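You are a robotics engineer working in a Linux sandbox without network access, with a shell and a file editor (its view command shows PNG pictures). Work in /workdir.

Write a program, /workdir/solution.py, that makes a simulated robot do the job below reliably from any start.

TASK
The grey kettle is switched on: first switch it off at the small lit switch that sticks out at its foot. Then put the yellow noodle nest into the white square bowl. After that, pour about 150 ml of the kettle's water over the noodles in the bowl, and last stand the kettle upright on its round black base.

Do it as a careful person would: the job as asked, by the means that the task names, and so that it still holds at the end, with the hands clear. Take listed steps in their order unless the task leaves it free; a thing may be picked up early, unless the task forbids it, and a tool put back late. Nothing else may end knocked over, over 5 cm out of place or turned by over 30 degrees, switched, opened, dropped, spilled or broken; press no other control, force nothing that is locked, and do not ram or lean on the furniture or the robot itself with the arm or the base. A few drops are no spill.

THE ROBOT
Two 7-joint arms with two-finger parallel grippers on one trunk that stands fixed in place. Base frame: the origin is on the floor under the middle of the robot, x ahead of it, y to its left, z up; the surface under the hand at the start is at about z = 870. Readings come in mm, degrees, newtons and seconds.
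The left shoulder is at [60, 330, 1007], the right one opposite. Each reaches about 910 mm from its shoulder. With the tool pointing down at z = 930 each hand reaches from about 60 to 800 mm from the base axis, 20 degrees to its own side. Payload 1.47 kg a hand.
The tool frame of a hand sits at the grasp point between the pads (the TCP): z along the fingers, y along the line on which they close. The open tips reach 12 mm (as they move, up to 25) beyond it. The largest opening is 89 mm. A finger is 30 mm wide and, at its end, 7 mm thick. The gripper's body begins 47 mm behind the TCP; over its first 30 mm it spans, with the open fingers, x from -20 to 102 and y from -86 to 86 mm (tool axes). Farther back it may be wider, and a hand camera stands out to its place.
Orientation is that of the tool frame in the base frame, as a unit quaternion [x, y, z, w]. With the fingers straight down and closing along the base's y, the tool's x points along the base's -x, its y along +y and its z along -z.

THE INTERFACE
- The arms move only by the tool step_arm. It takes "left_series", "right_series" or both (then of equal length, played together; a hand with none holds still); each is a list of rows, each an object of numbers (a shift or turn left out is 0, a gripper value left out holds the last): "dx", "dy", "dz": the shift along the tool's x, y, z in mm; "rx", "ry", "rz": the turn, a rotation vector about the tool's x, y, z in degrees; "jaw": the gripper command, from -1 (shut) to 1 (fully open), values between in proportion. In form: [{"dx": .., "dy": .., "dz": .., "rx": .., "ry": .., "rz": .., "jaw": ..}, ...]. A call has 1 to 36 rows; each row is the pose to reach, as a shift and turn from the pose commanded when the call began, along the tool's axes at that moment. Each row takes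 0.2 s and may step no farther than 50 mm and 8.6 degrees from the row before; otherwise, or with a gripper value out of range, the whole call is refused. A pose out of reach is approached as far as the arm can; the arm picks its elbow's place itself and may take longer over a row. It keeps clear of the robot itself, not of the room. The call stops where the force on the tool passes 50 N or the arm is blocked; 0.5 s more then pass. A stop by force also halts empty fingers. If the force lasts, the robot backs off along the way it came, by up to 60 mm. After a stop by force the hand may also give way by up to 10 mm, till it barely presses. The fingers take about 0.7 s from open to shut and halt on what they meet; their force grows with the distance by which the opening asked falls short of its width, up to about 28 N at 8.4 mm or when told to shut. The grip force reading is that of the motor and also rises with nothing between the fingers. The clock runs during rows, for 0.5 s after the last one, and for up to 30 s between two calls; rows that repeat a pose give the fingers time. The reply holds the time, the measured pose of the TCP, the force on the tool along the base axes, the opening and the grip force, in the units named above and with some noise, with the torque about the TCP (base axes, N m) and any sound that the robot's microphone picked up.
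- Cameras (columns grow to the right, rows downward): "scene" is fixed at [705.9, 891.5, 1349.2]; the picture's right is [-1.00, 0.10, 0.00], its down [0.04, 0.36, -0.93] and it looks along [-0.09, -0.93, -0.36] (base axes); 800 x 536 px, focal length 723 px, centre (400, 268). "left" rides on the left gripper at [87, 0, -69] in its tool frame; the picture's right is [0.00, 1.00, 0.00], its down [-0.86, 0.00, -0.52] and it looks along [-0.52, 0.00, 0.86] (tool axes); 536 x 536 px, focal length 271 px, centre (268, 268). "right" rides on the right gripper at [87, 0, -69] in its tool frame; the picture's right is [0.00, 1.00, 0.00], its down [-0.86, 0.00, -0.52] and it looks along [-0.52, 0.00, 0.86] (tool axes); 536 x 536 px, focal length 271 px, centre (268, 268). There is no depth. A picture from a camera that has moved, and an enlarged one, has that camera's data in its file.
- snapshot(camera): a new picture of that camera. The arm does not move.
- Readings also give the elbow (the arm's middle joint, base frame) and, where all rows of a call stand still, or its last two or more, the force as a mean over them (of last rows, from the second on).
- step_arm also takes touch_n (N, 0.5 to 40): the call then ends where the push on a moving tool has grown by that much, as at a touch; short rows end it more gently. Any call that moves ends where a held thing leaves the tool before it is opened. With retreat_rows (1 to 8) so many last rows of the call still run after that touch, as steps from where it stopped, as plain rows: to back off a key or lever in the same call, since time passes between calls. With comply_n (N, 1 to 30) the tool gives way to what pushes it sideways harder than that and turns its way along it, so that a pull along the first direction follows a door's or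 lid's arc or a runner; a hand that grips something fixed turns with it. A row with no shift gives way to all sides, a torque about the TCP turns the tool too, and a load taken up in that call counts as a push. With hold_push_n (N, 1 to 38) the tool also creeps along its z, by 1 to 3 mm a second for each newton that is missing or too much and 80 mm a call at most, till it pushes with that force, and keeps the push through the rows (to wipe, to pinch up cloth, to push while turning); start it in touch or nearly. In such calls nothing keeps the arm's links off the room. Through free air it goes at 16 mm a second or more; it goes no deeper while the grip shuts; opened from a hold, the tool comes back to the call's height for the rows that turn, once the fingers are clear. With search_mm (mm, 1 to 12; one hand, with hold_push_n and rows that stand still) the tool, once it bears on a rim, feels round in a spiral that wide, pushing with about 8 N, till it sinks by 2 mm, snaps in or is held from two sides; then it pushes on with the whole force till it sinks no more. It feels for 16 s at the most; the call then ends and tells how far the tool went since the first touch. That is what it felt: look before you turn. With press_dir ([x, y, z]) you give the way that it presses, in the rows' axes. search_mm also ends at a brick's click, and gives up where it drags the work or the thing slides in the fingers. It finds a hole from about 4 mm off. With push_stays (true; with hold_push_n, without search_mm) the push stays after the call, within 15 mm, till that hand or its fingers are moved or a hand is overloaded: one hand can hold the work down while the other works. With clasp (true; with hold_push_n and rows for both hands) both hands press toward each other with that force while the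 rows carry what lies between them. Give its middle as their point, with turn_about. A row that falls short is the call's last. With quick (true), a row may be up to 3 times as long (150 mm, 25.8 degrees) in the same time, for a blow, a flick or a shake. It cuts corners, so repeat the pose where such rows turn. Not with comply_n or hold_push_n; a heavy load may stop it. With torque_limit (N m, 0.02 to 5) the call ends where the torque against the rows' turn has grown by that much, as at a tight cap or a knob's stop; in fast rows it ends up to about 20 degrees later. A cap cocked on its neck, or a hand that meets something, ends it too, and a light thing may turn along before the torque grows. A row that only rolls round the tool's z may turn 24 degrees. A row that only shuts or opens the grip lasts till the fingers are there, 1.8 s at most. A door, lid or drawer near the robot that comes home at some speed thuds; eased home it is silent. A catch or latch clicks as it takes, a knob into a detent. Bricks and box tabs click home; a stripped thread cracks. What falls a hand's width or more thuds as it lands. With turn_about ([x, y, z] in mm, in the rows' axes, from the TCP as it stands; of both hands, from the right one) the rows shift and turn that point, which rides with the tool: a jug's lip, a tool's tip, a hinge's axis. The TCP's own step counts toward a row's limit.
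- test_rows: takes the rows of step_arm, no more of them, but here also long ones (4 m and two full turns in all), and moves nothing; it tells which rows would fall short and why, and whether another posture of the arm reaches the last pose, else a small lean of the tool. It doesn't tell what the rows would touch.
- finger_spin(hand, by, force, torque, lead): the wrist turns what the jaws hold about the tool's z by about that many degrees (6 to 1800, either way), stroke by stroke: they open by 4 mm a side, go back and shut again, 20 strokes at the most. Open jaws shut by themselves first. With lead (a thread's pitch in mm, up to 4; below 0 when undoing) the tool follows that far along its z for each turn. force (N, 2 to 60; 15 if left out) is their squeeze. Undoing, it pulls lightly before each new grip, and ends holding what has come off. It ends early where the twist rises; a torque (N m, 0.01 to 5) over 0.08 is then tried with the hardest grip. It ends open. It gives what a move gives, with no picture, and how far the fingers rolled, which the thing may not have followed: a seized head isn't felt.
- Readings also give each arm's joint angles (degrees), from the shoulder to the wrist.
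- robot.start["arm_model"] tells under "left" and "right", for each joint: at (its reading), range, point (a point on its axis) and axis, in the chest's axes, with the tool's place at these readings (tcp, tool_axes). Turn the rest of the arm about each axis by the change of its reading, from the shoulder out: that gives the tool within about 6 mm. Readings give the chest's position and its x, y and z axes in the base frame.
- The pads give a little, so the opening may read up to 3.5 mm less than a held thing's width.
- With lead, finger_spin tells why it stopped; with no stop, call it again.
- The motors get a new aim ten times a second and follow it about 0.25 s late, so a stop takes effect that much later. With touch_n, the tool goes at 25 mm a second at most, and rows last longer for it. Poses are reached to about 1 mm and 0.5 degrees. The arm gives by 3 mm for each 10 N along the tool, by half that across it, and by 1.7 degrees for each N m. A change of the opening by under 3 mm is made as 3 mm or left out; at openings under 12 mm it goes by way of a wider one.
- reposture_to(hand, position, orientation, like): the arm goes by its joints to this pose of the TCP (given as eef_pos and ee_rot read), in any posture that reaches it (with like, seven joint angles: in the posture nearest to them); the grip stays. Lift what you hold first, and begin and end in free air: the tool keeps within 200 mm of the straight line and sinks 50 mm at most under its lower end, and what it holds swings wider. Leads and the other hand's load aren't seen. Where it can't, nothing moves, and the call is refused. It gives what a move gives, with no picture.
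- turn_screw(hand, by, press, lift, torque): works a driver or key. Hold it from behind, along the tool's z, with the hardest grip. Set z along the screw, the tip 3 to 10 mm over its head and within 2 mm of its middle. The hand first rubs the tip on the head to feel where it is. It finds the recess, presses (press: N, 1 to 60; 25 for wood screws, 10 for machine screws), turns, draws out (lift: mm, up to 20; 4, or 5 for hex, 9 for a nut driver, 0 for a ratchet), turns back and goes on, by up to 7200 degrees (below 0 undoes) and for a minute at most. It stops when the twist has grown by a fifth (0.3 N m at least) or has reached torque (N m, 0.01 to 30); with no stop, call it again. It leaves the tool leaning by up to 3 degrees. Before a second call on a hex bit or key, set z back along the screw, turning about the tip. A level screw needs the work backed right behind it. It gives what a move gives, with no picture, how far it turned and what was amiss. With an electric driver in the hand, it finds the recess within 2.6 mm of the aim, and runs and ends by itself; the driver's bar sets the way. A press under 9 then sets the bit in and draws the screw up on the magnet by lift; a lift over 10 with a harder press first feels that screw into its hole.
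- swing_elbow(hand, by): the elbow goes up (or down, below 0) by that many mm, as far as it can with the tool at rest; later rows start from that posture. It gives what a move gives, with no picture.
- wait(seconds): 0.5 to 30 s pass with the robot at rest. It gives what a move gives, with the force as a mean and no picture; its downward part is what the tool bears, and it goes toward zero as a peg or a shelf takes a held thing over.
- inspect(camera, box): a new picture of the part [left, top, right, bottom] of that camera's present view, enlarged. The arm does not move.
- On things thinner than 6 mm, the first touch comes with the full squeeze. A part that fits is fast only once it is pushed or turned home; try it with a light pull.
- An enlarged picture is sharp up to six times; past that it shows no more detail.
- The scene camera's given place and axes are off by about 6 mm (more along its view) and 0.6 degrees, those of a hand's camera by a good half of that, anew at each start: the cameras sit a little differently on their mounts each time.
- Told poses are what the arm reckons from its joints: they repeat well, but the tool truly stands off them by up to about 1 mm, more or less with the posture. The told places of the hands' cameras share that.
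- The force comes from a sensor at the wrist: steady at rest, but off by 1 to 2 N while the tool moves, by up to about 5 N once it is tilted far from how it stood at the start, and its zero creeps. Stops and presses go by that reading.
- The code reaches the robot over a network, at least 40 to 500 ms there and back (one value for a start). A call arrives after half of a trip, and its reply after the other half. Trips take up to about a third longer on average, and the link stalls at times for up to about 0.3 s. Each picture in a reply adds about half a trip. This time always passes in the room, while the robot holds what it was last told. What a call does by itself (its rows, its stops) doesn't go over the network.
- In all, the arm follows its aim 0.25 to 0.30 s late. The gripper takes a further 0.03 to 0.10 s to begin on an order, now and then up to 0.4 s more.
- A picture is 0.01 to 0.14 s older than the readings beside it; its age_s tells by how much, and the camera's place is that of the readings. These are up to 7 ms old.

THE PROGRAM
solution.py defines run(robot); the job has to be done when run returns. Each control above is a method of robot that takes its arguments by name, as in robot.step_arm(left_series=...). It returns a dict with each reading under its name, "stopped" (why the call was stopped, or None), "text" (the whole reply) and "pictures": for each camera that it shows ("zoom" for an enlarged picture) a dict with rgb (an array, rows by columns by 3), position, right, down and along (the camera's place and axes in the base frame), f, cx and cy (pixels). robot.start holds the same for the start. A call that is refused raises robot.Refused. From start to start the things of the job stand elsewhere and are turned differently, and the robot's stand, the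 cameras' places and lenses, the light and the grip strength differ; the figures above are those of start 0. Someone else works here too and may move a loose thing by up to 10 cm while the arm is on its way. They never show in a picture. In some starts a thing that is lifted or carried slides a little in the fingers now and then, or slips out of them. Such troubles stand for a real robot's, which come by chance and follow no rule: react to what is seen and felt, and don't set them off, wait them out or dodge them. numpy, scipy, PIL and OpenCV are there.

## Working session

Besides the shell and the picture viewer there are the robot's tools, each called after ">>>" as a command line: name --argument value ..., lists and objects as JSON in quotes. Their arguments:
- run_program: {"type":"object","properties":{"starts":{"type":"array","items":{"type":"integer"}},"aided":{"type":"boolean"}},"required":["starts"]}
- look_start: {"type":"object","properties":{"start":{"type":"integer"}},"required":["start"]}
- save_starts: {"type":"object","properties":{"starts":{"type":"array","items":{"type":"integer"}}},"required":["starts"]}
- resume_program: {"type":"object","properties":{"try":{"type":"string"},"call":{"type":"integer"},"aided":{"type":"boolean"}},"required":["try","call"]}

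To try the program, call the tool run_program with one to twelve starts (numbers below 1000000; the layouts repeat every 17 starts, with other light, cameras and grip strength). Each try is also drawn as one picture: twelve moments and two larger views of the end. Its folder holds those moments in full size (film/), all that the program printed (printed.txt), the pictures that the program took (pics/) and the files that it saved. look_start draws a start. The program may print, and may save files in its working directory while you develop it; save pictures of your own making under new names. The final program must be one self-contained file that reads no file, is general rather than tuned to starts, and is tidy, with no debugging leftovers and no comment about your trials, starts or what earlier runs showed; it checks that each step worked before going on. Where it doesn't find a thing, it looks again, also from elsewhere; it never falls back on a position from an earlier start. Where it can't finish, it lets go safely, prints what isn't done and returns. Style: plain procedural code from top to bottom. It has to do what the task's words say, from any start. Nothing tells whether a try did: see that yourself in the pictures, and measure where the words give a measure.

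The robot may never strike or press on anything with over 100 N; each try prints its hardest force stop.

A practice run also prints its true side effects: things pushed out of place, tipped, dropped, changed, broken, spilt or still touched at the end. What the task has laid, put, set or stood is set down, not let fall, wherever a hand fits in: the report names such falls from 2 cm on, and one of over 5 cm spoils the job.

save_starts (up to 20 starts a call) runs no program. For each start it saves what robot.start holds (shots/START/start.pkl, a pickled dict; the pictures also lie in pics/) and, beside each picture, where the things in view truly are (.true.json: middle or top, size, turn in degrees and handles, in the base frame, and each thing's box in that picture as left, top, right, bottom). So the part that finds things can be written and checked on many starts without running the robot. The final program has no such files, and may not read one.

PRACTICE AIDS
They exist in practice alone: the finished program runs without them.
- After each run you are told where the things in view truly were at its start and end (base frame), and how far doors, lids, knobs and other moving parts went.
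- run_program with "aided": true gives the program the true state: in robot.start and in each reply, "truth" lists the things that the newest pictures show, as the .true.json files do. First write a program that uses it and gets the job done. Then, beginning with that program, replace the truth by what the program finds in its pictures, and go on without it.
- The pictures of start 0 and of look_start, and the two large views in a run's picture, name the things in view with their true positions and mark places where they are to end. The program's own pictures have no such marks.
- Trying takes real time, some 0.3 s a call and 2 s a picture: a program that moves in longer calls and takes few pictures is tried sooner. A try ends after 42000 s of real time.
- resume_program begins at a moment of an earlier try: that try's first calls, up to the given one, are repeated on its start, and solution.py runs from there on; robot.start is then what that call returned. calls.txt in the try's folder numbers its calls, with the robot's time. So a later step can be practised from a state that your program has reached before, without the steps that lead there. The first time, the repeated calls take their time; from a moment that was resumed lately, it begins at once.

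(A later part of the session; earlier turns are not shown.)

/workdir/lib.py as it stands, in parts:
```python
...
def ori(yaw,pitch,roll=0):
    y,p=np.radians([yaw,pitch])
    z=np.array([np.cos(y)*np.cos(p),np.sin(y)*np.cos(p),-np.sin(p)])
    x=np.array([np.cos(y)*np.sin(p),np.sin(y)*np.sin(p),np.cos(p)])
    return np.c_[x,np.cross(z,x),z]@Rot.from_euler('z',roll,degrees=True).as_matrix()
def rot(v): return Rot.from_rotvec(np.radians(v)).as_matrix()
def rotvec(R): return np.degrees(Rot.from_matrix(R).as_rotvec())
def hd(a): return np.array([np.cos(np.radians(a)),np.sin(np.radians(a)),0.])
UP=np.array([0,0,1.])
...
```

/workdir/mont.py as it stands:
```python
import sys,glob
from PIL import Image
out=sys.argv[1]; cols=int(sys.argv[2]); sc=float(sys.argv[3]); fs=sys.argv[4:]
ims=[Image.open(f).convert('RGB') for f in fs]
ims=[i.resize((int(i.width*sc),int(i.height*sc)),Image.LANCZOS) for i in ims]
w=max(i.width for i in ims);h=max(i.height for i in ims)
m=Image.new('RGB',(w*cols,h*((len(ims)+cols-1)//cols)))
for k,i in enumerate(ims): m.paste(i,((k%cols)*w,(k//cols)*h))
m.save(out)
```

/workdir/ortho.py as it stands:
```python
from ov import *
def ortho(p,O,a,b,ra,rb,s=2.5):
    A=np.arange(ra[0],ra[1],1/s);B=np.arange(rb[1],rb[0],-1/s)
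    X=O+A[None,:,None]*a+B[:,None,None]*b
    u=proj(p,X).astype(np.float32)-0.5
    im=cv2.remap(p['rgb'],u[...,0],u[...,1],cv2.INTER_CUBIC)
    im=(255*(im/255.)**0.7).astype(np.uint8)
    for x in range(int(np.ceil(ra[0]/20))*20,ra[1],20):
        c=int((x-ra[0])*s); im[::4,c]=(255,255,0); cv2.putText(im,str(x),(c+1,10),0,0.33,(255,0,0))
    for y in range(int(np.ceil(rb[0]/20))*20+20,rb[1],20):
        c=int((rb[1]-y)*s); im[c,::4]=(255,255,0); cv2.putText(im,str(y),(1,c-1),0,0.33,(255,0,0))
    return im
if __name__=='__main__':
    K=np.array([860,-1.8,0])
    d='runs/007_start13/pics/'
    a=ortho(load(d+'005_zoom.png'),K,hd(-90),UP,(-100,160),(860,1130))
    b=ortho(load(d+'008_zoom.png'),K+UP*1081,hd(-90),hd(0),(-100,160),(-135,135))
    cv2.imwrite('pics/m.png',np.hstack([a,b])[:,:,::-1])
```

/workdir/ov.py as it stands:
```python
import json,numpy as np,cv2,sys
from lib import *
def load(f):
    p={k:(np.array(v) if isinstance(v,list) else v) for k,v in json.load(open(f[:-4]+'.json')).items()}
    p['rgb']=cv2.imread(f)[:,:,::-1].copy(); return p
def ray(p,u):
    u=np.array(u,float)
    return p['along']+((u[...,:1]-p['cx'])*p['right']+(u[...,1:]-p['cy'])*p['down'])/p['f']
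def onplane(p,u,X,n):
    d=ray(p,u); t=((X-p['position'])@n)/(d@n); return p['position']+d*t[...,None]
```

```bash
cd /workdir; sed 's/  */ /g' runs/009_start13/printed.txt | grep -v "^ \[\]" | head -34 | cut -c1-190; python3 mont.py pics/m.png 2 0.8 $(ls runs/009_start13/pics/*_zoom.png | tail -3)
```

```text
at t=58.2 p=[ 860.1 -124.9 1022.4] yaw=-2.2 pit=37.0 ry=0.051 F=[-0.17, 0.19, 0.41] T=[0.0, 0.0, 0.01] gap=46.4 gf=0.1 q=[26, 46, -17, 68, -18, 19, 33]
shut foot=[860.63 -1.2 887.52] up=[-0.32 -0.39] yaw=-90.0 tilt=0 rel=[122.3 0.5 135.2 -37.3 -3.6 -1.2] F=[-0.14, 0.85, 0.13] T=[-0.43, 0.39, -0.1] gap=22.6
lifted foot=[855.37 -1.09 931.98] up=[ 2.27 -0.69] yaw=-89.8 tilt=3 rel=[122.6 -1.2 136.5 -34.8 -1.4 -1.1] F=[0.12, 0.74, -12.92] T=[-1.4, -0.01, -0.07] gap=24.2
 t=68.3 p=[ 859.9 -125.3 1066.9] yaw=-1.1 pit=37.1 ry=0.017 F=[0.12, 0.74, -12.92] T=[-1.4, -0.01, -0.07] gap=24.2 gf=27.5 q=[24, 43, -14, 64, -16, 24, 30]
 t=70.0 p=[ 832.6 -123. 1095.7] yaw=5.1 pit=36.8 ry=0.057 F=[0.5, 0.7, -12.9] T=[-1.36, -0.23, -0.12] gap=24.2 gf=28.1 q=[21, 34, -8, 74, -15, 20, 20]
 t=71.8 p=[ 803.7 -120.6 1123.2] yaw=12.3 pit=36.8 ry=0.058 F=[0.1, 0.9, -13.0] T=[-1.29, -0.37, -0.09] gap=24.2 gf=27.8 q=[14, 27, 2, 81, -10, 19, 7]
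 t=74.3 p=[ 776.1 -119.9 1150. ] yaw=20.3 pit=37.0 ry=0.060 F=[0.5, 0.9, -12.9] T=[-1.26, -0.52, -0.08] gap=24.2 gf=27.9 q=[5, 21, 13, 86, -1, 20, -9]
 t=76.5 p=[ 748. -115.3 1151. ] yaw=27.4 pit=36.8 ry=0.059 F=[0.5, 0.7, -12.5] T=[-1.18, -0.63, -0.03] gap=24.2 gf=28.0 q=[-3, 17, 22, 92, 10, 20, -24]
 t=78.0 p=[ 720.5 -114.4 1151.2] yaw=35.3 pit=36.9 ry=0.050 F=[0.9, 0.7, -12.9] T=[-1.11, -0.8, -0.02] gap=24.2 gf=28.2 q=[-12, 13, 31, 97, 24, 23, -41]
 t=79.6 p=[ 692.5 -112.3 1150.7] yaw=42.4 pit=37.0 ry=0.062 F=[0.1, 0.6, -13.0] T=[-0.98, -0.9, 0.01] gap=24.2 gf=28.0 q=[-18, 9, 36, 100, 36, 29, -57]
ready foot=[ 605.05 -33.19 1009.47] up=[0.49 3.4 ] yaw=-43.7 tilt=4 rel=[122.7 -2.4 136.9 -34.3 -1. -1.6] F=[0.55, 0.71, -12.82] T=[-0.95, -0.91, 0.01] gap=24.2
tilt11 t=90.1 p=[ 691.9 -112.6 1150.3] yaw=34.6 pit=35.7 ry=0.247 F=[0.37, 0.65, -12.77] T=[-0.83, -0.8, -0.02] gap=24.2 gf=27.3 q=[-16, 7, 35, 104, 30, 20, -59]
 foot=[624.19 -53.36 990.13] up=[-7.03 10.7 ] yaw=-43.9 tilt=13 rel=[122.6 -2.5 136.8 -34.5 -1.3 -1.5] F=[0.37, 0.65, -12.77] T=[-0.83, -0.8, -0.02] gap=24.2
tilt22 t=96.0 p=[ 692.7 -111.8 1150.8] yaw=27.0 pit=33.1 ry=0.427 F=[0.32, 0.89, -12.99] T=[-0.71, -0.64, -0.08] gap=24.2 gf=27.5 q=[-13, 6, 34, 109, 20, 11, -56]
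 foot=[648.84 -73.49 976.62] up=[-14.42 17.73] yaw=-44.6 tilt=24 rel=[122.5 -2.4 136.8 -34.8 -1.7 -1. ] F=[0.32, 0.89, -12.99] T=[-0.71, -0.64, -0.08] gap=24.2
tilt33 t=101.9 p=[ 691.7 -112.9 1150.8] yaw=21.1 pit=29.0 ry=0.591 F=[0.36, 0.89, -12.03] T=[-0.44, -0.36, -0.04] gap=22.6 gf=28.3 q=[-8, 5, 28, 113, 2, 1, -48]
 foot=[670.59 -93.76 969.93] up=[-20.78 23.02] yaw=-45.1 tilt=33 rel=[121.8 -2.2 136.7 -35.3 -3.4 -1. ] F=[0.36, 0.89, -12.03] T=[-0.44, -0.36, -0.04] gap=22.6
tilt44 t=108.6 p=[ 693.2 -110.5 1150.9] yaw=15.9 pit=24.1 ry=0.738 F=[0.71, 0.7, -12.98] T=[-0.31, -0.24, -0.05] gap=22.6 gf=28.2 q=[17, 6, -5, 110, -53, -4, -2]
 foot=[ 696.55 -117.52 967.61] up=[-26.73 29.44] yaw=-44.6 tilt=45 rel=[121.8 -2.7 137.1 -35.2 -3.4 -1.4] F=[0.71, 0.7, -12.98] T=[-0.31, -0.24, -0.05] gap=22.6
tilt55 t=114.4 p=[ 691.6 -111. 1149.4] yaw=12.1 pit=18.2 ry=0.853 F=[0.45, 0.76, -12.99] T=[-0.09, -0.04, -0.08] gap=22.6 gf=28.0 q=[26, 8, -13, 101, -113, 0, 52]
 foot=[ 720. -142.01 971.24] up=[-31.67 34.39] yaw=-45.5 tilt=55 rel=[121. -2.1 137.3 -35.2 -3.7 -1.3] F=[0.45, 0.76, -12.99] T=[-0.09, -0.04, -0.08] gap=22.6
tilt58 foot=[ 740.25 -163.77 970.38] up=[-32.62 35.51] yaw=-45.1 tilt=58 rel=[121. -1.8 137. -35.1 -3.7 -1.2] F=[0.57, 0.7, -12.9] T=[-0.02, 0.02, -0.07] gap=22.6
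tilt60 foot=[ 743.45 -166.53 975.77] up=[-33.66 36.19] yaw=-45.1 tilt=60 rel=[120.9 -2.1 136.8 -34.9 -3.6 -1.2] F=[0.61, 0.68, -12.88] T=[0.01, 0.05, -0.06] gap=22.6
tilt62 foot=[ 743.61 -165.8 977.82] up=[-34.26 37.04] yaw=-45.2 tilt=62 rel=[121. -2.6 137.1 -35. -3.6 -1.1] F=[0.51, 0.6, -13.0] T=[0.07, 0.08, -0.08] gap=22.6
tilt64 foot=[ 743.52 -165.94 980.09] up=[-35.03 37.56] yaw=-44.9 tilt=64 rel=[120.8 -2.2 136.8 -35.2 -3.6 -1.3] F=[0.52, 0.96, -12.97] T=[0.1, 0.09, -0.12] gap=22.6
tilt66 foot=[ 743.38 -165.61 984.02] up=[-35.47 38.07] yaw=-45.4 tilt=66 rel=[120.7 -2.3 136.7 -35.1 -3.8 -1.3] F=[0.48, 0.77, -12.98] T=[0.12, 0.18, -0.1] gap=22.6
tilt68 foot=[ 743.22 -166.34 987.04] up=[-35.98 38.82] yaw=-44.7 tilt=68 rel=[120.6 -2.4 136.9 -35.1 -3.8 -1.2] F=[0.43, 0.86, -13.11] T=[0.17, 0.16, -0.12] gap=22.6
tilt70 foot=[ 743.62 -164.81 990.49] up=[-36.57 39.07] yaw=-45.2 tilt=70 rel=[120.7 -2.7 137.3 -35.1 -3.9 -1.3] F=[0.47, 0.59, -13.08] T=[0.22, 0.21, -0.05] gap=22.6
tilt72 foot=[ 744.02 -166.41 994.96] up=[-37.05 39.91] yaw=-45.8 tilt=72 rel=[120.8 -2.4 136.8 -34.9 -3.7 -1. ] F=[0.61, 0.81, -13.03] T=[0.25, 0.25, -0.13] gap=22.6
tilt74 foot=[ 743.87 -163.85 996.82] up=[-37.43 40.06] yaw=-46.9 tilt=74 rel=[120.7 -2.2 137.1 -35.2 -3.9 -1. ] F=[0.4, 0.58, -12.63] T=[0.27, 0.36, -0.07] gap=22.6
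tilt76 foot=[ 741.22 -165.12 1002.01] up=[-37.7 40.74] yaw=-45.5 tilt=76 rel=[120.6 -2.5 137. -34.9 -4. -1.1] F=[0.76, 0.57, -12.8] T=[0.32, 0.36, -0.1] gap=22.6
tilt78 foot=[ 740.82 -163.47 1002.97] up=[-37.93 40.94] yaw=-45.4 tilt=77 rel=[120.5 -2.6 137.3 -34.9 -4. -1.2] F=[0.83, 0.77, -12.36] T=[0.34, 0.34, -0.12] gap=22.6
55 foot=[ 721.14 -142.22 973.95] up=[-31.84 34.41] yaw=-45.4 tilt=55 rel=[121.4 -2. 137.1 -35. -3.7 -1. ] F=[0.4, 0.54, -12.19] T=[-0.08, -0.05, -0.07] gap=22.6
 t=182.9 p=[ 692.5 -111. 1152.1] yaw=12.5 pit=18.2 ry=0.854 F=[0.4, 0.54, -12.19] T=[-0.08, -0.05, -0.07] gap=22.6 gf=27.8 q=[23, 8, -10, 101, -112, 0, 50]
```

View /workdir/pics/m.png

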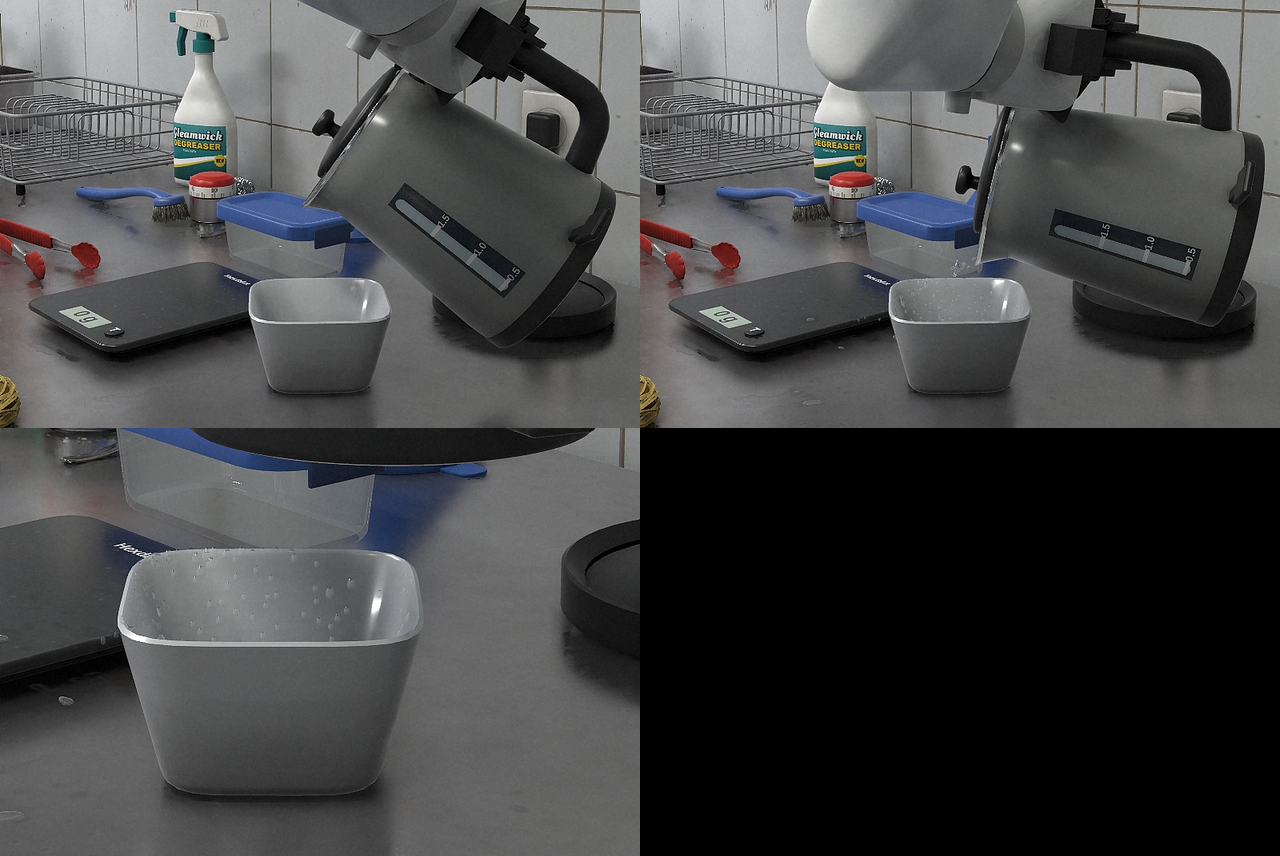

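```bash
cd /workdir
cat > t.py <<'E'
from ortho import *
d='runs/005_start13/pics/'
R=ori(-40.1,0,-90);P=np.array([480,-200.9,999.4])
a=ortho(load(d+'024_zoom.png'),P-R[:,0]*15,R[:,2],UP,(-200,50),(-115,115),2.4)
p=load('runs/003_start13/pics/003_zoom.png')
B=np.array([586,-6,0.])
b=ortho(p,B,hd(-34),UP,(-80,80),(840,1070),2.4)
c=ortho(load(d+'004_right.png'),B+UP*939,hd(-34),hd(56),(-90,90),(-115,115),2.4)
cv2.imwrite('pics/m.png',np.hstack([a,b,c])[:,:,::-1])
print(R)
E
python3 t.py
```

```text
[[ 0.64 -0.    0.76]
 [ 0.76 -0.   -0.64]
 [ 0.    1.    0.  ]]
```

View /workdir/pics/m.png

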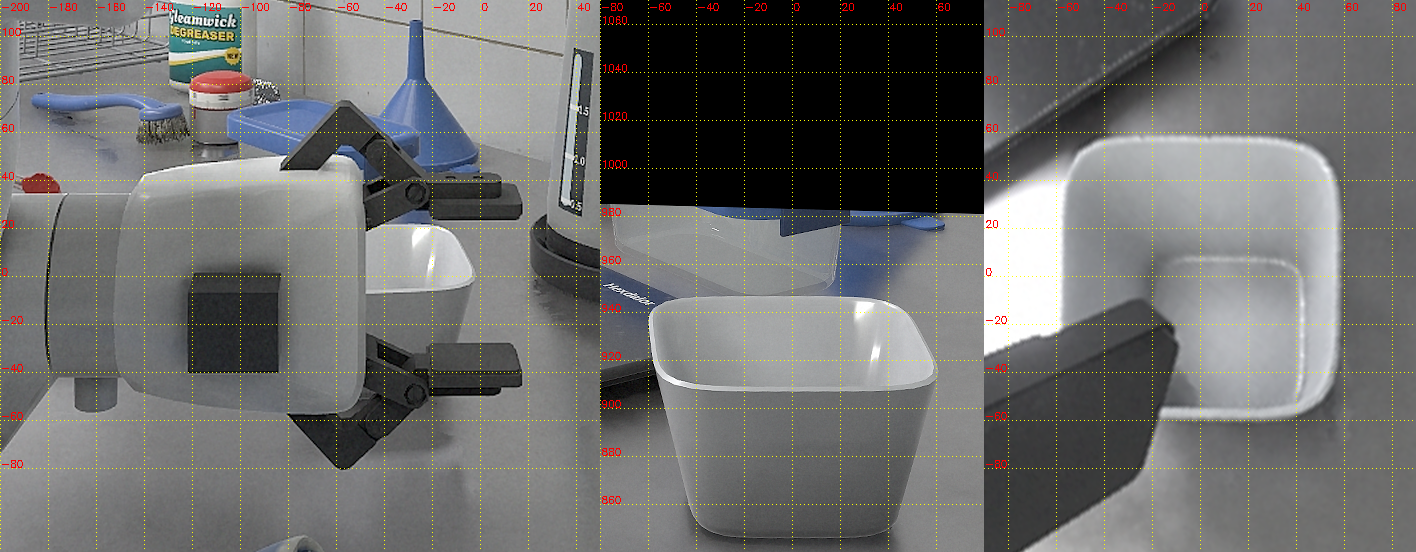

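```bash
cd /workdir; cat > emu.py <<'E'
import numpy as np, pickle
from lib import rot,rotvec,ori,hd,UP
M=pickle.load(open('/workdir/shots/0/start.pkl','rb'))['arm_model']
RG=np.array(M['right']['range'])
def fkj(h,q):
    m=M[h];R=np.eye(3);t=np.zeros(3);P=[];A=[]
    for i in range(7):
        p=np.array(m['point'][i]);a=np.array(m['axis'][i]);a=a/np.linalg.norm(a)
        P.append(R@p+t+[0,0,1007]);A.append(R@a)
        Ri=rot(a*(q[i]-m['at'][i])); t=t+R@(p-Ri@p);R=R@Ri
    pos=R@np.array(m['tcp'])+t+[0,0,1007];P=np.array(P);A=np.array(A)
    J=np.r_[np.cross(A,pos-P).T/1000,A.T]
    U,_,V=np.linalg.svd(R@np.array(m['tool_axes']).T)
    return pos,U@V,J,P
def track(h,q,p,R,n=1,lam=1e-4,w=0.3):
    q=np.array(q,float);p0,R0,_,_=fkj(h,q);v=rotvec(R0.T@R)
    W=np.array([1,1,1,w,w,w])
    for k in range(1,n+1):
        pt,Rt=p0+(p-p0)*k/n,R0@rot(v*k/n)
        for it in range(12):
            a,B,J,_=fkj(h,q)
            e=np.r_[(pt-a)/1000,np.radians(rotvec(Rt@B.T))]*W;J=J*W[:,None]
            if np.abs(e).max()<1e-4: break
            q=np.clip(q+np.degrees(J.T@np.linalg.solve(J@J.T+lam*np.eye(6),e)),RG[:,0],RG[:,1])
    a,B,J,P=fkj(h,q)
    return q,np.linalg.norm(a-p)+np.linalg.norm(rotvec(R@B.T))
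if __name__=='__main__':
    for Q in ([[24,43,-14,64,-16,24,30],[21,34,-8,74,-15,20,20],[14,27,2,81,-10,19,7],[5,21,13,86,-1,20,-9],[-3,17,22,92,10,20,-24],[-12,13,31,97,24,23,-41],[-18,9,36,100,36,29,-57],[-16,7,35,104,30,20,-59],[-13,6,34,109,20,11,-56],[-8,5,28,113,2,1,-48],[17,6,-5,110,-53,-4,-2],[26,8,-13,101,-113,0,52]],
      [[15,-22,3,132,-3,20,5],[28,8,-7,120,40,10,-45],[25,26,-2,103,46,8,-50],[-7,10,26,105,109,10,-117],[34,7,-11,97,-4,21,7],[-8,19,-2,120,118,68,-144]]):
      q=Q[0]
      for a,b in zip(Q,Q[1:]):
        p,R,_,_=fkj('right',b)
        q1,e=track('right',a,p,R,20); q,e2=track('right',q,p,R,20)
        print(b,np.round(q1).astype(int),np.round(q).astype(int),round(e,1))
E
python3 emu.py
```

```text
[21, 34, -8, 74, -15, 20, 20] [ 21  34  -8  74 -15  20  20] [ 21  34  -8  74 -15  20  20] 0.0
[14, 27, 2, 81, -10, 19, 7] [ 14  27   2  81 -10  19   7] [ 14  27   2  81 -10  19   7] 0.0
[5, 21, 13, 86, -1, 20, -9] [ 5 21 13 86 -1 20 -9] [ 5 21 13 86 -1 20 -9] 0.0
[-3, 17, 22, 92, 10, 20, -24] [ -3  17  22  92  10  20 -24] [ -3  17  22  92  10  20 -24] 0.0
[-12, 13, 31, 97, 24, 23, -41] [-12  13  31  97  24  23 -41] [-12  13  31  97  24  23 -41] 0.0
[-18, 9, 36, 100, 36, 29, -57] [-18   9  36 100  36  29 -57] [-18   9  36 100  36  29 -57] 0.0
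[-16, 7, 35, 104, 30, 20, -59] [-16   7  35 104  30  20 -59] [-16   7  35 104  30  20 -59] 0.0
[-13, 6, 34, 109, 20, 11, -56] [-13   6  34 109  20  11 -56] [-13   6  34 109  20  11 -56] 0.0
[-8, 5, 28, 113, 2, 1, -48] [ -8   5  28 113   2   1 -48] [ -7   5  28 113   2   1 -48] 0.0
[17, 6, -5, 110, -53, -4, -2] [ 19   6  -7 110 -52  -4  -3] [ 19   6  -7 110 -51  -4  -3] 0.1
[26, 8, -13, 101, -113, 0, 52] [  27    8  -14  101 -113    0   52] [  30    8  -18  101 -114   -1   53] 0.0
[28, 8, -7, 120, 40, 10, -45] [ 27   8  -6 120  40  10 -45] [ 27   8  -6 120  40  10 -45] 0.2
[25, 26, -2, 103, 46, 8, -50] [ 25  26  -2 103  46   8 -50] [ 24  26  -1 103  45   8 -49] 0.0
[-7, 10, 26, 105, 109, 10, -117] [  -5   10   24  105  109   10 -117] [  -7   10   26  105  109   10 -117] 0.0
[34, 7, -11, 97, -4, 21, 7] [26  7 -2 97 -7 21  9] [26  7 -2 97 -7 21  9] 0.0
[-8, 19, -2, 120, 118, 68, -144] [  -7   19   -3  120  118   68 -144] [ -16   19    7  120  117   66 -145] 0.0
```

```bash
cd /workdir
cat > scan.py <<'E'
from emu import *
np.set_printoptions(precision=1,suppress=True,linewidth=170)
LIP=np.array([-79,0,194.]); TP=np.array([124,-2,128.]); TR=rot([0,-3,0])@ori(90,40)
def fr(a,t): return rot(UP*a)@rot([0,-t,0])
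def ikp(h,p,R):
    hd_=np.degrees(np.arctan2(p[1]+330,p[0]-60))
    return track(h,[hd_,40,0,80,0,20,0],p,R,10)
def path(K,B,a0,a1):
    F=fr(-90,0); o=np.array([*K,886.]); P=[(o+F@TP,F@TR),(o+UP*40+F@TP,F@TR)]
    for t in range(0,91,10):
        a=a0+(a1-a0)*min(1,t/60); F=fr(a,t)
        z=max(953,(965 if t<35 else 900)+194*np.cos(np.radians(t)))
        lip=np.array([*B,z])+hd(a)*15
        P.append((lip+F@(TP-LIP),F@TR))
    P.insert(2,(P[1][0]*0.7+P[2][0]*0.3+UP*25,P[1][1]))
    return P+P[-2::-1]
def ev(K,B,a0,a1):
    P=path(K,B,a0,a1); q,e=ikp('right',*P[0]); q0=q.copy()
    emax=e;lim=999;el=9999;wr=9999;sp=0;Q=[]
    for i,(p,R) in enumerate(P[1:]):
        q1,e=track('right',q,p,R,10 if i in(1,2,len(P)-3,len(P)-4) else 3)
        if 8<=i<=11: sp=max(sp,np.abs(q1-q).max())
        q=q1;emax=max(emax,e);lim=min(lim,(q-RG[:,0]).min(),(RG[:,1]-q).min())
        X=fkj('right',q)[3];el=min(el,X[3,2]);wr=min(wr,X[4,2]);Q.append(q)
    return emax,lim,el,wr,sp,Q[9],q-q0
if __name__=='__main__':
  for K in [(910,-52),(860,48)]:
    for B in [(460,-82),(510,-173),(644,-59),(539,48),(400,-150),(700,-200),(450,100)]:
        s=np.degrees(np.arctan2(B[1]+330,B[0]-60))
        for off,turn in [(-20,0),(0,0),(0,30),(15,30)]:
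            a0=s-90+off; r=ev(K,B,a0,a0+turn)
            if K[0]==910 or off==0: print(K,B,f'a={a0:.0f}->{a0+turn:.0f} err={r[0]:.1f} lim={r[1]:.0f} elbow={r[2]:.0f} wrist={r[3]:.0f} speed={r[4]:.0f}',r[5].round().astype(int),int(np.abs(r[6]).max()))
E
time python3 scan.py
```

```text
(910, -52) (460, -82) a=-78->-78 err=0.1 lim=29 elbow=1108 wrist=1118 speed=9 [  0 -37  29 146 -80  43  34] 1
(910, -52) (460, -82) a=-58->-58 err=0.1 lim=25 elbow=1108 wrist=1094 speed=13 [-43 -46  60 155  13 -20 -48] 4
(910, -52) (460, -82) a=-58->-28 err=11.1 lim=0 elbow=1062 wrist=1114 speed=59 [ -58  -48   64  135  134   39 -175] 163
(910, -52) (460, -82) a=-43->-13 err=7.6 lim=0 elbow=1050 wrist=1114 speed=55 [ -61  -38   66  131  127   51 -175] 163
(910, -52) (510, -173) a=-91->-91 err=0.1 lim=31 elbow=1108 wrist=1118 speed=9 [ -5 -33  24 145 -83  48  36] 2
(910, -52) (510, -173) a=-71->-71 err=0.1 lim=26 elbow=1108 wrist=1100 speed=13 [-58 -47  60 154   7 -20 -42] 3
(910, -52) (510, -173) a=-71->-41 err=13.2 lim=0 elbow=1061 wrist=1114 speed=63 [ -71  -48   65  134  134   38 -175] 163
(910, -52) (510, -173) a=-56->-26 err=11.9 lim=0 elbow=1049 wrist=1114 speed=57 [ -71  -31   66  129  126   46 -175] 163
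(910, -52) (644, -59) a=-85->-85 err=0.1 lim=38 elbow=1108 wrist=1118 speed=9 [ 27   3   2 113 -92  61  38] 0
(910, -52) (644, -59) a=-65->-65 err=0.1 lim=38 elbow=1108 wrist=1118 speed=15 [  21    5   -3  110 -110   33   43] 0
(910, -52) (644, -59) a=-65->-35 err=0.1 lim=38 elbow=1108 wrist=1073 speed=13 [  4  22  13 108   2 -28 -83] 4
(910, -52) (644, -59) a=-50->-20 err=0.1 lim=38 elbow=1108 wrist=1080 speed=14 [ -31   40   62  100    1  -19 -113] 1
(910, -52) (539, 48) a=-72->-72 err=0.1 lim=38 elbow=1108 wrist=1118 speed=10 [ 26  -3  16 120 -92  61  39] 1
(910, -52) (539, 48) a=-52->-52 err=0.1 lim=38 elbow=1108 wrist=1119 speed=14 [   7   -1   24  117 -111   33   45] 3
(910, -52) (539, 48) a=-52->-22 err=0.1 lim=38 elbow=1108 wrist=1075 speed=13 [ -2  18  35 116   8 -31 -94] 2
(910, -52) (539, 48) a=-37->-7 err=0.1 lim=38 elbow=1108 wrist=1083 speed=14 [ -27   39   71  109    5  -21 -118] 0
(910, -52) (400, -150) a=-82->-82 err=0.1 lim=20 elbow=1108 wrist=1118 speed=10 [  3 -59  22 161 -70  40  21] 3
(910, -52) (400, -150) a=-62->-62 err=0.1 lim=10 elbow=1099 wrist=1100 speed=13 [-27 -57  39 169   1 -16 -45] 7
(910, -52) (400, -150) a=-62->-32 err=0.1 lim=13 elbow=1108 wrist=1075 speed=14 [  49  -32  -33  160    8  -33 -100] 9
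(910, -52) (400, -150) a=-47->-17 err=9.4 lim=0 elbow=1050 wrist=1114 speed=55 [ -40  -40   40  145  119   50 -175] 163
(910, -52) (700, -200) a=-99->-99 err=0.1 lim=38 elbow=1108 wrist=1118 speed=9 [ 20   5  -5 111 -92  60  37] 0
(910, -52) (700, -200) a=-79->-79 err=0.1 lim=38 elbow=1108 wrist=1118 speed=16 [  18    7  -14  108 -109   32   43] 0
(910, -52) (700, -200) a=-79->-49 err=0.1 lim=38 elbow=1108 wrist=1073 speed=13 [ -9  23  14 105   3 -27 -85] 3
(910, -52) (700, -200) a=-64->-34 err=0.1 lim=38 elbow=1108 wrist=1083 speed=14 [ -42   42   62   97    5  -18 -117] 1
(910, -52) (450, 100) a=-62->-62 err=0.1 lim=38 elbow=1108 wrist=1118 speed=11 [ 26  -9  25 126 -90  58  39] 2
(910, -52) (450, 100) a=-42->-42 err=0.1 lim=38 elbow=1108 wrist=1119 speed=17 [ -33  -18   65  121 -110   18   55] 4
(910, -52) (450, 100) a=-42->-12 err=0.1 lim=38 elbow=1108 wrist=1086 speed=21 [ -22   26   75  120   27  -36 -123] 0
(910, -52) (450, 100) a=-27->3 err=0.2 lim=36 elbow=1108 wrist=1096 speed=15 [ -27   41   83  115   17  -24 -133] 0
(860, 48) (460, -82) a=-58->-58 err=0.1 lim=25 elbow=1112 wrist=1119 speed=14 [-46 -51  56 155 -12 -20 -26] 3
(860, 48) (460, -82) a=-58->-28 err=0.2 lim=29 elbow=1152 wrist=1077 speed=14 [  89  -22  -62  145   16  -37 -107] 13
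(860, 48) (510, -173) a=-71->-71 err=0.1 lim=26 elbow=1106 wrist=1124 speed=15 [-62 -52  56 153 -21 -21 -16] 2
(860, 48) (510, -173) a=-71->-41 err=0.0 lim=30 elbow=1152 wrist=1075 speed=14 [ 73 -17 -61 144   9 -36 -98] 10
(860, 48) (644, -59) a=-65->-65 err=0.1 lim=55 elbow=1150 wrist=1124 speed=16 [  28    5  -11  110 -109   33   44] 1
(860, 48) (644, -59) a=-65->-35 err=0.1 lim=46 elbow=1150 wrist=1074 speed=13 [ -2  22  21 108   6 -28 -90] 3
(860, 48) (539, 48) a=-52->-52 err=0.1 lim=55 elbow=1151 wrist=1125 speed=14 [  15   -1   15  117 -111   33   45] 4
(860, 48) (539, 48) a=-52->-22 err=0.1 lim=42 elbow=1150 wrist=1077 speed=13 [  -9   20   46  115   14  -31 -102] 0
(860, 48) (400, -150) a=-62->-62 err=0.1 lim=14 elbow=1079 wrist=1124 speed=19 [-39 -62  31 165 -51 -20  -2] 0
(860, 48) (400, -150) a=-62->-32 err=0.1 lim=12 elbow=1147 wrist=1072 speed=21 [ 15 -24 -14 159 -27 -35 -63] 4
(860, 48) (700, -200) a=-79->-79 err=0.1 lim=55 elbow=1150 wrist=1124 speed=17 [  28    7  -25  108 -108   31   44] 1
(860, 48) (700, -200) a=-79->-49 err=0.0 lim=47 elbow=1150 wrist=1074 speed=13 [-15  24  22 105   9 -27 -92] 1
(860, 48) (450, 100) a=-42->-42 err=0.0 lim=55 elbow=1152 wrist=1126 speed=15 [  -7   -9   44  122 -111   27   49] 7
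(860, 48) (450, 100) a=-42->-12 err=0.1 lim=29 elbow=1149 wrist=1101 speed=37 [ -25   38   86  117   37  -41 -143] 0
real	0m6.488s
user	0m6.494s
sys	0m0.072s
```

```bash
cd /workdir
cat > p1_motion.py <<'E'
"""Switch the kettle off, put the noodle nest into the bowl, pour 150 ml over it, put the kettle back.

Lengths are in mm and angles in degrees, in the robot's base frame unless a comment says otherwise.
A pose is a pair (position, rotation matrix).
"""
import cv2
import numpy as np
from scipy.optimize import least_squares
from scipy.spatial.transform import Rotation

TABLE = 870.0
UP = np.array([0.0, 0.0, 1.0])
SIDE = {"left": 1, "right": -1}
HAND_CAMERA = np.array([87.0, 0.0, -69.0])  # in the tool frame
CAMERA_DIP = 31.2                           # between the camera's axis and the fingers

state = {}  # the robot, its newest readings and what has been found so far


class Failed(Exception):
    """A step of the job cannot be finished."""


# ---------------------------------------------------------------- geometry

def turn(vector):
    return cv2.Rodrigues(np.radians(np.asarray(vector, float)))[0]


def turn_of(matrix):
    return np.degrees(Rotation.from_matrix(matrix).as_rotvec())


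def toward(heading):
    return np.array([np.cos(np.radians(heading)), np.sin(np.radians(heading)), 0.0])


def heading_of(vector):
    return np.degrees(np.arctan2(vector[1], vector[0]))


def at_height(point, z):
    return np.array([point[0], point[1], z], float)


def apart(a, b):
    """Horizontal distance."""
    return float(np.hypot(a[0] - b[0], a[1] - b[1]))


def tool_axes(heading, pitch, roll=0.0):
    """Fingers along heading, pitch below the horizon; the camera is on top at roll 0."""
    return turn(UP * heading) @ turn([0, 90 + pitch, 0]) @ turn(UP * (180 + roll))


def compose(a, b):
    return a[0] + a[1] @ b[0], a[1] @ b[1]


def inverse(a):
    return -a[1].T @ a[0], a[1].T


def shifted(pose, shift):
    return pose[0] + shift, pose[1]


def between(a, b, share):
    return a[0] + (b[0] - a[0]) * share, a[1] @ turn(turn_of(a[1].T @ b[1]) * share)


# ---------------------------------------------------------------- arm model

def shoulder(hand):
    return np.array(state["model"][hand]["point"][0]) + state["chest"]


def forward(hand, joints):
    """Tool pose, Jacobian and joint places for these joint angles."""
    model = state["model"][hand]
    link, places, axes = (state["chest"], np.eye(3)), [], []
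    for point, axis, angle, zero in zip(model["point"], model["axis"], joints, model["at"]):
        point, axis = np.array(point), np.array(axis)
        places.append(link[0] + link[1] @ point)
        axes.append(link[1] @ axis)
        spin = turn(axis * (angle - zero))
        link = compose(link, (point - spin @ point, spin))
    tool = compose(link, (np.array(model["tcp"]), np.array(model["tool_axes"]).T))
    jacobian = np.r_[np.cross(axes, tool[0] - np.array(places)).T / 300, np.array(axes).T]
    return tool, jacobian, np.array(places)


def predict(hand, joints, path):
    """Follow the path with the least joint motion, as the arm does.

    Gives the last joint angles, or None if the arm falls short, nears a joint's end or comes low.
    """
    limits = np.array(state["model"][hand]["range"])
    joints = np.array(joints, float)
    for goal in path:
        begin = forward(hand, joints)[0]
        count = int(np.linalg.norm(goal[0] - begin[0]) / 30 + np.linalg.norm(turn_of(begin[1].T @ goal[1])) / 5) + 1
        for step in range(1, count + 1):
            aim = between(begin, goal, step / count)
            for _ in range(12):
                tool, jacobian, places = forward(hand, joints)
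                error = np.r_[(aim[0] - tool[0]) / 300, np.radians(turn_of(aim[1] @ tool[1].T))]
                if np.abs(error).max() < 1e-3:
                    break
                joints += np.degrees(jacobian.T @ np.linalg.solve(jacobian @ jacobian.T + 1e-3 * np.eye(6), error))
            if np.abs(error).max() > 5e-3 or places[3, 2] < TABLE + 190 or places[4, 2] < TABLE + 130:
                return None
        if np.any(joints < limits[:, 0] + 5) or np.any(joints > limits[:, 1] - 5):
            return None
    return joints


def posture(hand, pose):
    """Joint angles for this pose with the elbow up and the wrist hardly twisted, or None."""
    limits = np.array(state["model"][hand]["range"])
    swing = -SIDE[hand] * heading_of(pose[0] - pose[1][:, 2] * 200 - shoulder(hand))
    plain = np.array([swing, 15, 0, 105, 0, 45, 0], float)
    care = np.array([0.02, 0.001, 0.04, 0.001, 0.03, 0.001, 0.001])

    def error(joints):
        tool = forward(hand, joints)[0]
        return np.r_[tool[0] - pose[0], 4 * turn_of(tool[1] @ pose[1].T), care * (joints - plain)]

    found = []
    for spin in (0, -130, 130):
        fit = least_squares(error, plain + spin * np.eye(7)[6], bounds=(limits[:, 0] + 10, limits[:, 1] - 10),
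                            xtol=1e-4, max_nfev=40)
        if np.linalg.norm(fit.fun[:6]) < 1 and predict(hand, fit.x, [pose]) is not None:
            found.append((fit.cost, fit.x))
    return min(found, key=lambda item: item[0])[1] if found else None


# ---------------------------------------------------------------- moving

def call(name, **arguments):
    reply = getattr(state["robot"], name)(**arguments)
    if "left_eef_pos" in reply:
        state["readings"] = reply
    return reply


def reading(hand, name):
    return state["readings"][f"{hand}_{name}"]


def hand_pose(hand):
    return np.array(reading(hand, "eef_pos"), float), Rotation.from_quat(reading(hand, "ee_rot")).as_matrix()


def follow(hand, path, gap=None, **options):
    """Play one row for each pose of the path; tells whether the arm got through without a stop."""
    for first in range(0, len(path), 36):
        back, rows = inverse(hand_pose(hand)), []
        for pose in path[first:first + 36]:
            shift, spin = compose(back, pose)
            rows.append(dict(zip(("dx", "dy", "dz", "rx", "ry", "rz"), map(float, np.r_[shift, turn_of(spin)]))))
            if gap is not None:
                rows[-1]["jaw"] = float(np.clip(gap / 44.5 - 1, -1, 1))
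        if call("step_arm", **{f"{hand}_series": rows}, **options)["stopped"]:
            return False
    return True


def glide(begin, goals, mm, degrees, ease=True):
    """Poses from begin through the goals, on average mm and degrees apart, with a soft start and end."""
    poses = [begin] + list(goals)
    rows = [max(np.linalg.norm(b[0] - a[0]) / mm, np.linalg.norm(turn_of(a[1].T @ b[1])) / degrees, 1e-6)
            for a, b in zip(poses, poses[1:])]
    marks = np.r_[0, np.cumsum(rows)]
    shares = np.linspace(0, 1, int(np.ceil(marks[-1])) + 1)[1:]
    if ease:
        shares = shares * shares * (3 - 2 * shares)
    legs = np.interp(shares * marks[-1], marks, np.arange(len(poses)))
    return [between(poses[min(int(leg), len(rows) - 1)], poses[min(int(leg), len(rows) - 1) + 1],
                    leg - min(int(leg), len(rows) - 1)) for leg in legs]


def move(hand, *goals, mm=25, degrees=5, gap=None):
    """Go through these poses in free air."""
    if not follow(hand, glide(hand_pose(hand), goals, mm, degrees), gap):
        raise Failed(f"the {hand} arm was stopped on its way")


def settle(hand, goal):
    """Take out what is left between the hand and its goal."""
    follow(hand, glide(hand_pose(hand), [goal], 10, 3) + [goal])


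def feel(hand, goal, mm, newtons):
    """Creep to the goal; tells whether the hand touched something before it got there."""
    return not follow(hand, glide(hand_pose(hand), [goal], mm, 3, ease=False), touch_n=newtons)


def set_gap(hand, gap):
    follow(hand, [hand_pose(hand)] * 4, gap)
    return reading(hand, "finger_gap")


def swing_to(hand, pose, joints=None):
    """Go to a pose high over the counter by the joints, into a plain posture; tells whether it could."""
    joints = posture(hand, pose) if joints is None else joints
    if joints is None:
        return False
    try:
        reply = call("reposture_to", hand=hand, position=pose[0].tolist(), like=joints.tolist(),
                     orientation=Rotation.from_matrix(pose[1]).as_quat().tolist())
    except state["robot"].Refused:
        return False
    return not reply["stopped"]


def camera_pose(place, target, roll):
    """The tool pose that puts the hand's camera at place, looking at target."""
    line = np.asarray(target, float) - place
    dip = np.degrees(np.arctan2(-line[2], np.hypot(line[0], line[1])))
    axes = tool_axes(heading_of(line), dip + (CAMERA_DIP if roll else -CAMERA_DIP), roll)
    return place - axes @ HAND_CAMERA, axes


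def park(hand):
    """Out of the other arm's way, high up on the hand's own side."""
    here = hand_pose(hand)
    goal = np.array([400, 370 * SIDE[hand], TABLE + 300]), tool_axes(-5 * SIDE[hand], 65)
    if apart(here[0], goal[0]) < 20:
        return
    if here[0][2] < TABLE + 190:
        move(hand, (at_height(here[0], TABLE + 200) - toward(heading_of(here[0] - shoulder(hand))) * 40, here[1]))
    if not swing_to(hand, goal):
        raise Failed(f"the {hand} arm cannot get out of the way")


def weigh(hand, seconds):
    """The downward force on the hand at rest, in newtons."""
    return -call("wait", seconds=seconds)[f"{hand}_mean force"][2]

E
python3 - <<'E'
import sys; sys.path.insert(0,'/workdir')
from p1_motion import *
import lib,pickle,time
print(np.abs(tool_axes(20,40,0)-lib.ori(20,40,0)).max(),np.abs(tool_axes(20,40,180)-lib.ori(20,40,180)).max())
S=pickle.load(open('shots/0/start.pkl','rb'))
state['model']=S['arm_model'];state['chest']=np.array(S['chest position'])
np.set_printoptions(precision=0,suppress=True)
t=time.time()
for h,P in [('left',(np.array([400,370,1170.]),tool_axes(-5,65))),('right',(np.array([400,-370,1170.]),tool_axes(5,65))),
  ('left',camera_pose(np.array([510,225,1130.]),[560,-70,990],180)),('left',camera_pose(np.array([650,150,1130.]),[910,-52,950],180)),
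  ('left',camera_pose(np.array([410,210,1130.]),[460,-82,990],180)),
  ('left',(np.array([622,-159,975.]),tool_axes(-75,70))),('left',(np.array([622,-159,975.]),tool_axes(-30,70))),('left',(np.array([231,19,900.]),tool_axes(-60,70))),
  ('left',(np.array([274,333,900.]),tool_axes(0,70))),('left',(np.array([274,333,1000.]),tool_axes(0,70))),('left',(np.array([274,333,900.]),tool_axes(0,90))),
  ('right',(np.array([560,-170,1150.]),tool_axes(15,35)))]:
    print(h,P[0],posture(h,P))
print(time.time()-t)
E
```

```text
3.3306690738754696e-16 3.3306690738754696e-16
left [ 400.  370. 1170.] [ -8. -43.  -2. 128.   5.  71. -15.]
right [ 400. -370. 1170.] [ -8. -43.  -2. 128.   5.  71. -15.]
left [ 528.  116. 1121.] [ 14.  -5.  -2. 105.  33.  69. 102.]
left [ 737.   83. 1114.] [ 15.  29.   3.  64.  10.  58. 157.]
left [ 429.  101. 1120.] [ 25. -23.  -6. 123.  29.  65. 110.]
left [ 622. -159.  975.] [ 36.  48.   4.  51.  10.  65. -40.]
left [ 622. -159.  975.] [43. 43. -2. 60. -4. 57. 13.]
left [231.  19. 900.] [ 61. -30.   0. 164.  -1.  26.   2.]
left [274. 333. 900.] None
left [ 274.  333. 1000.] [ -1. -80.  -0. 167.   0.  73.  -1.]
left [274. 333. 900.] [ -1. -54.   0. 169.   0.  65.  -1.]
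right [ 560. -170. 1150.] [ 14. -23.   3. 137.  -6.  11.   8.]
1.252502202987671
```

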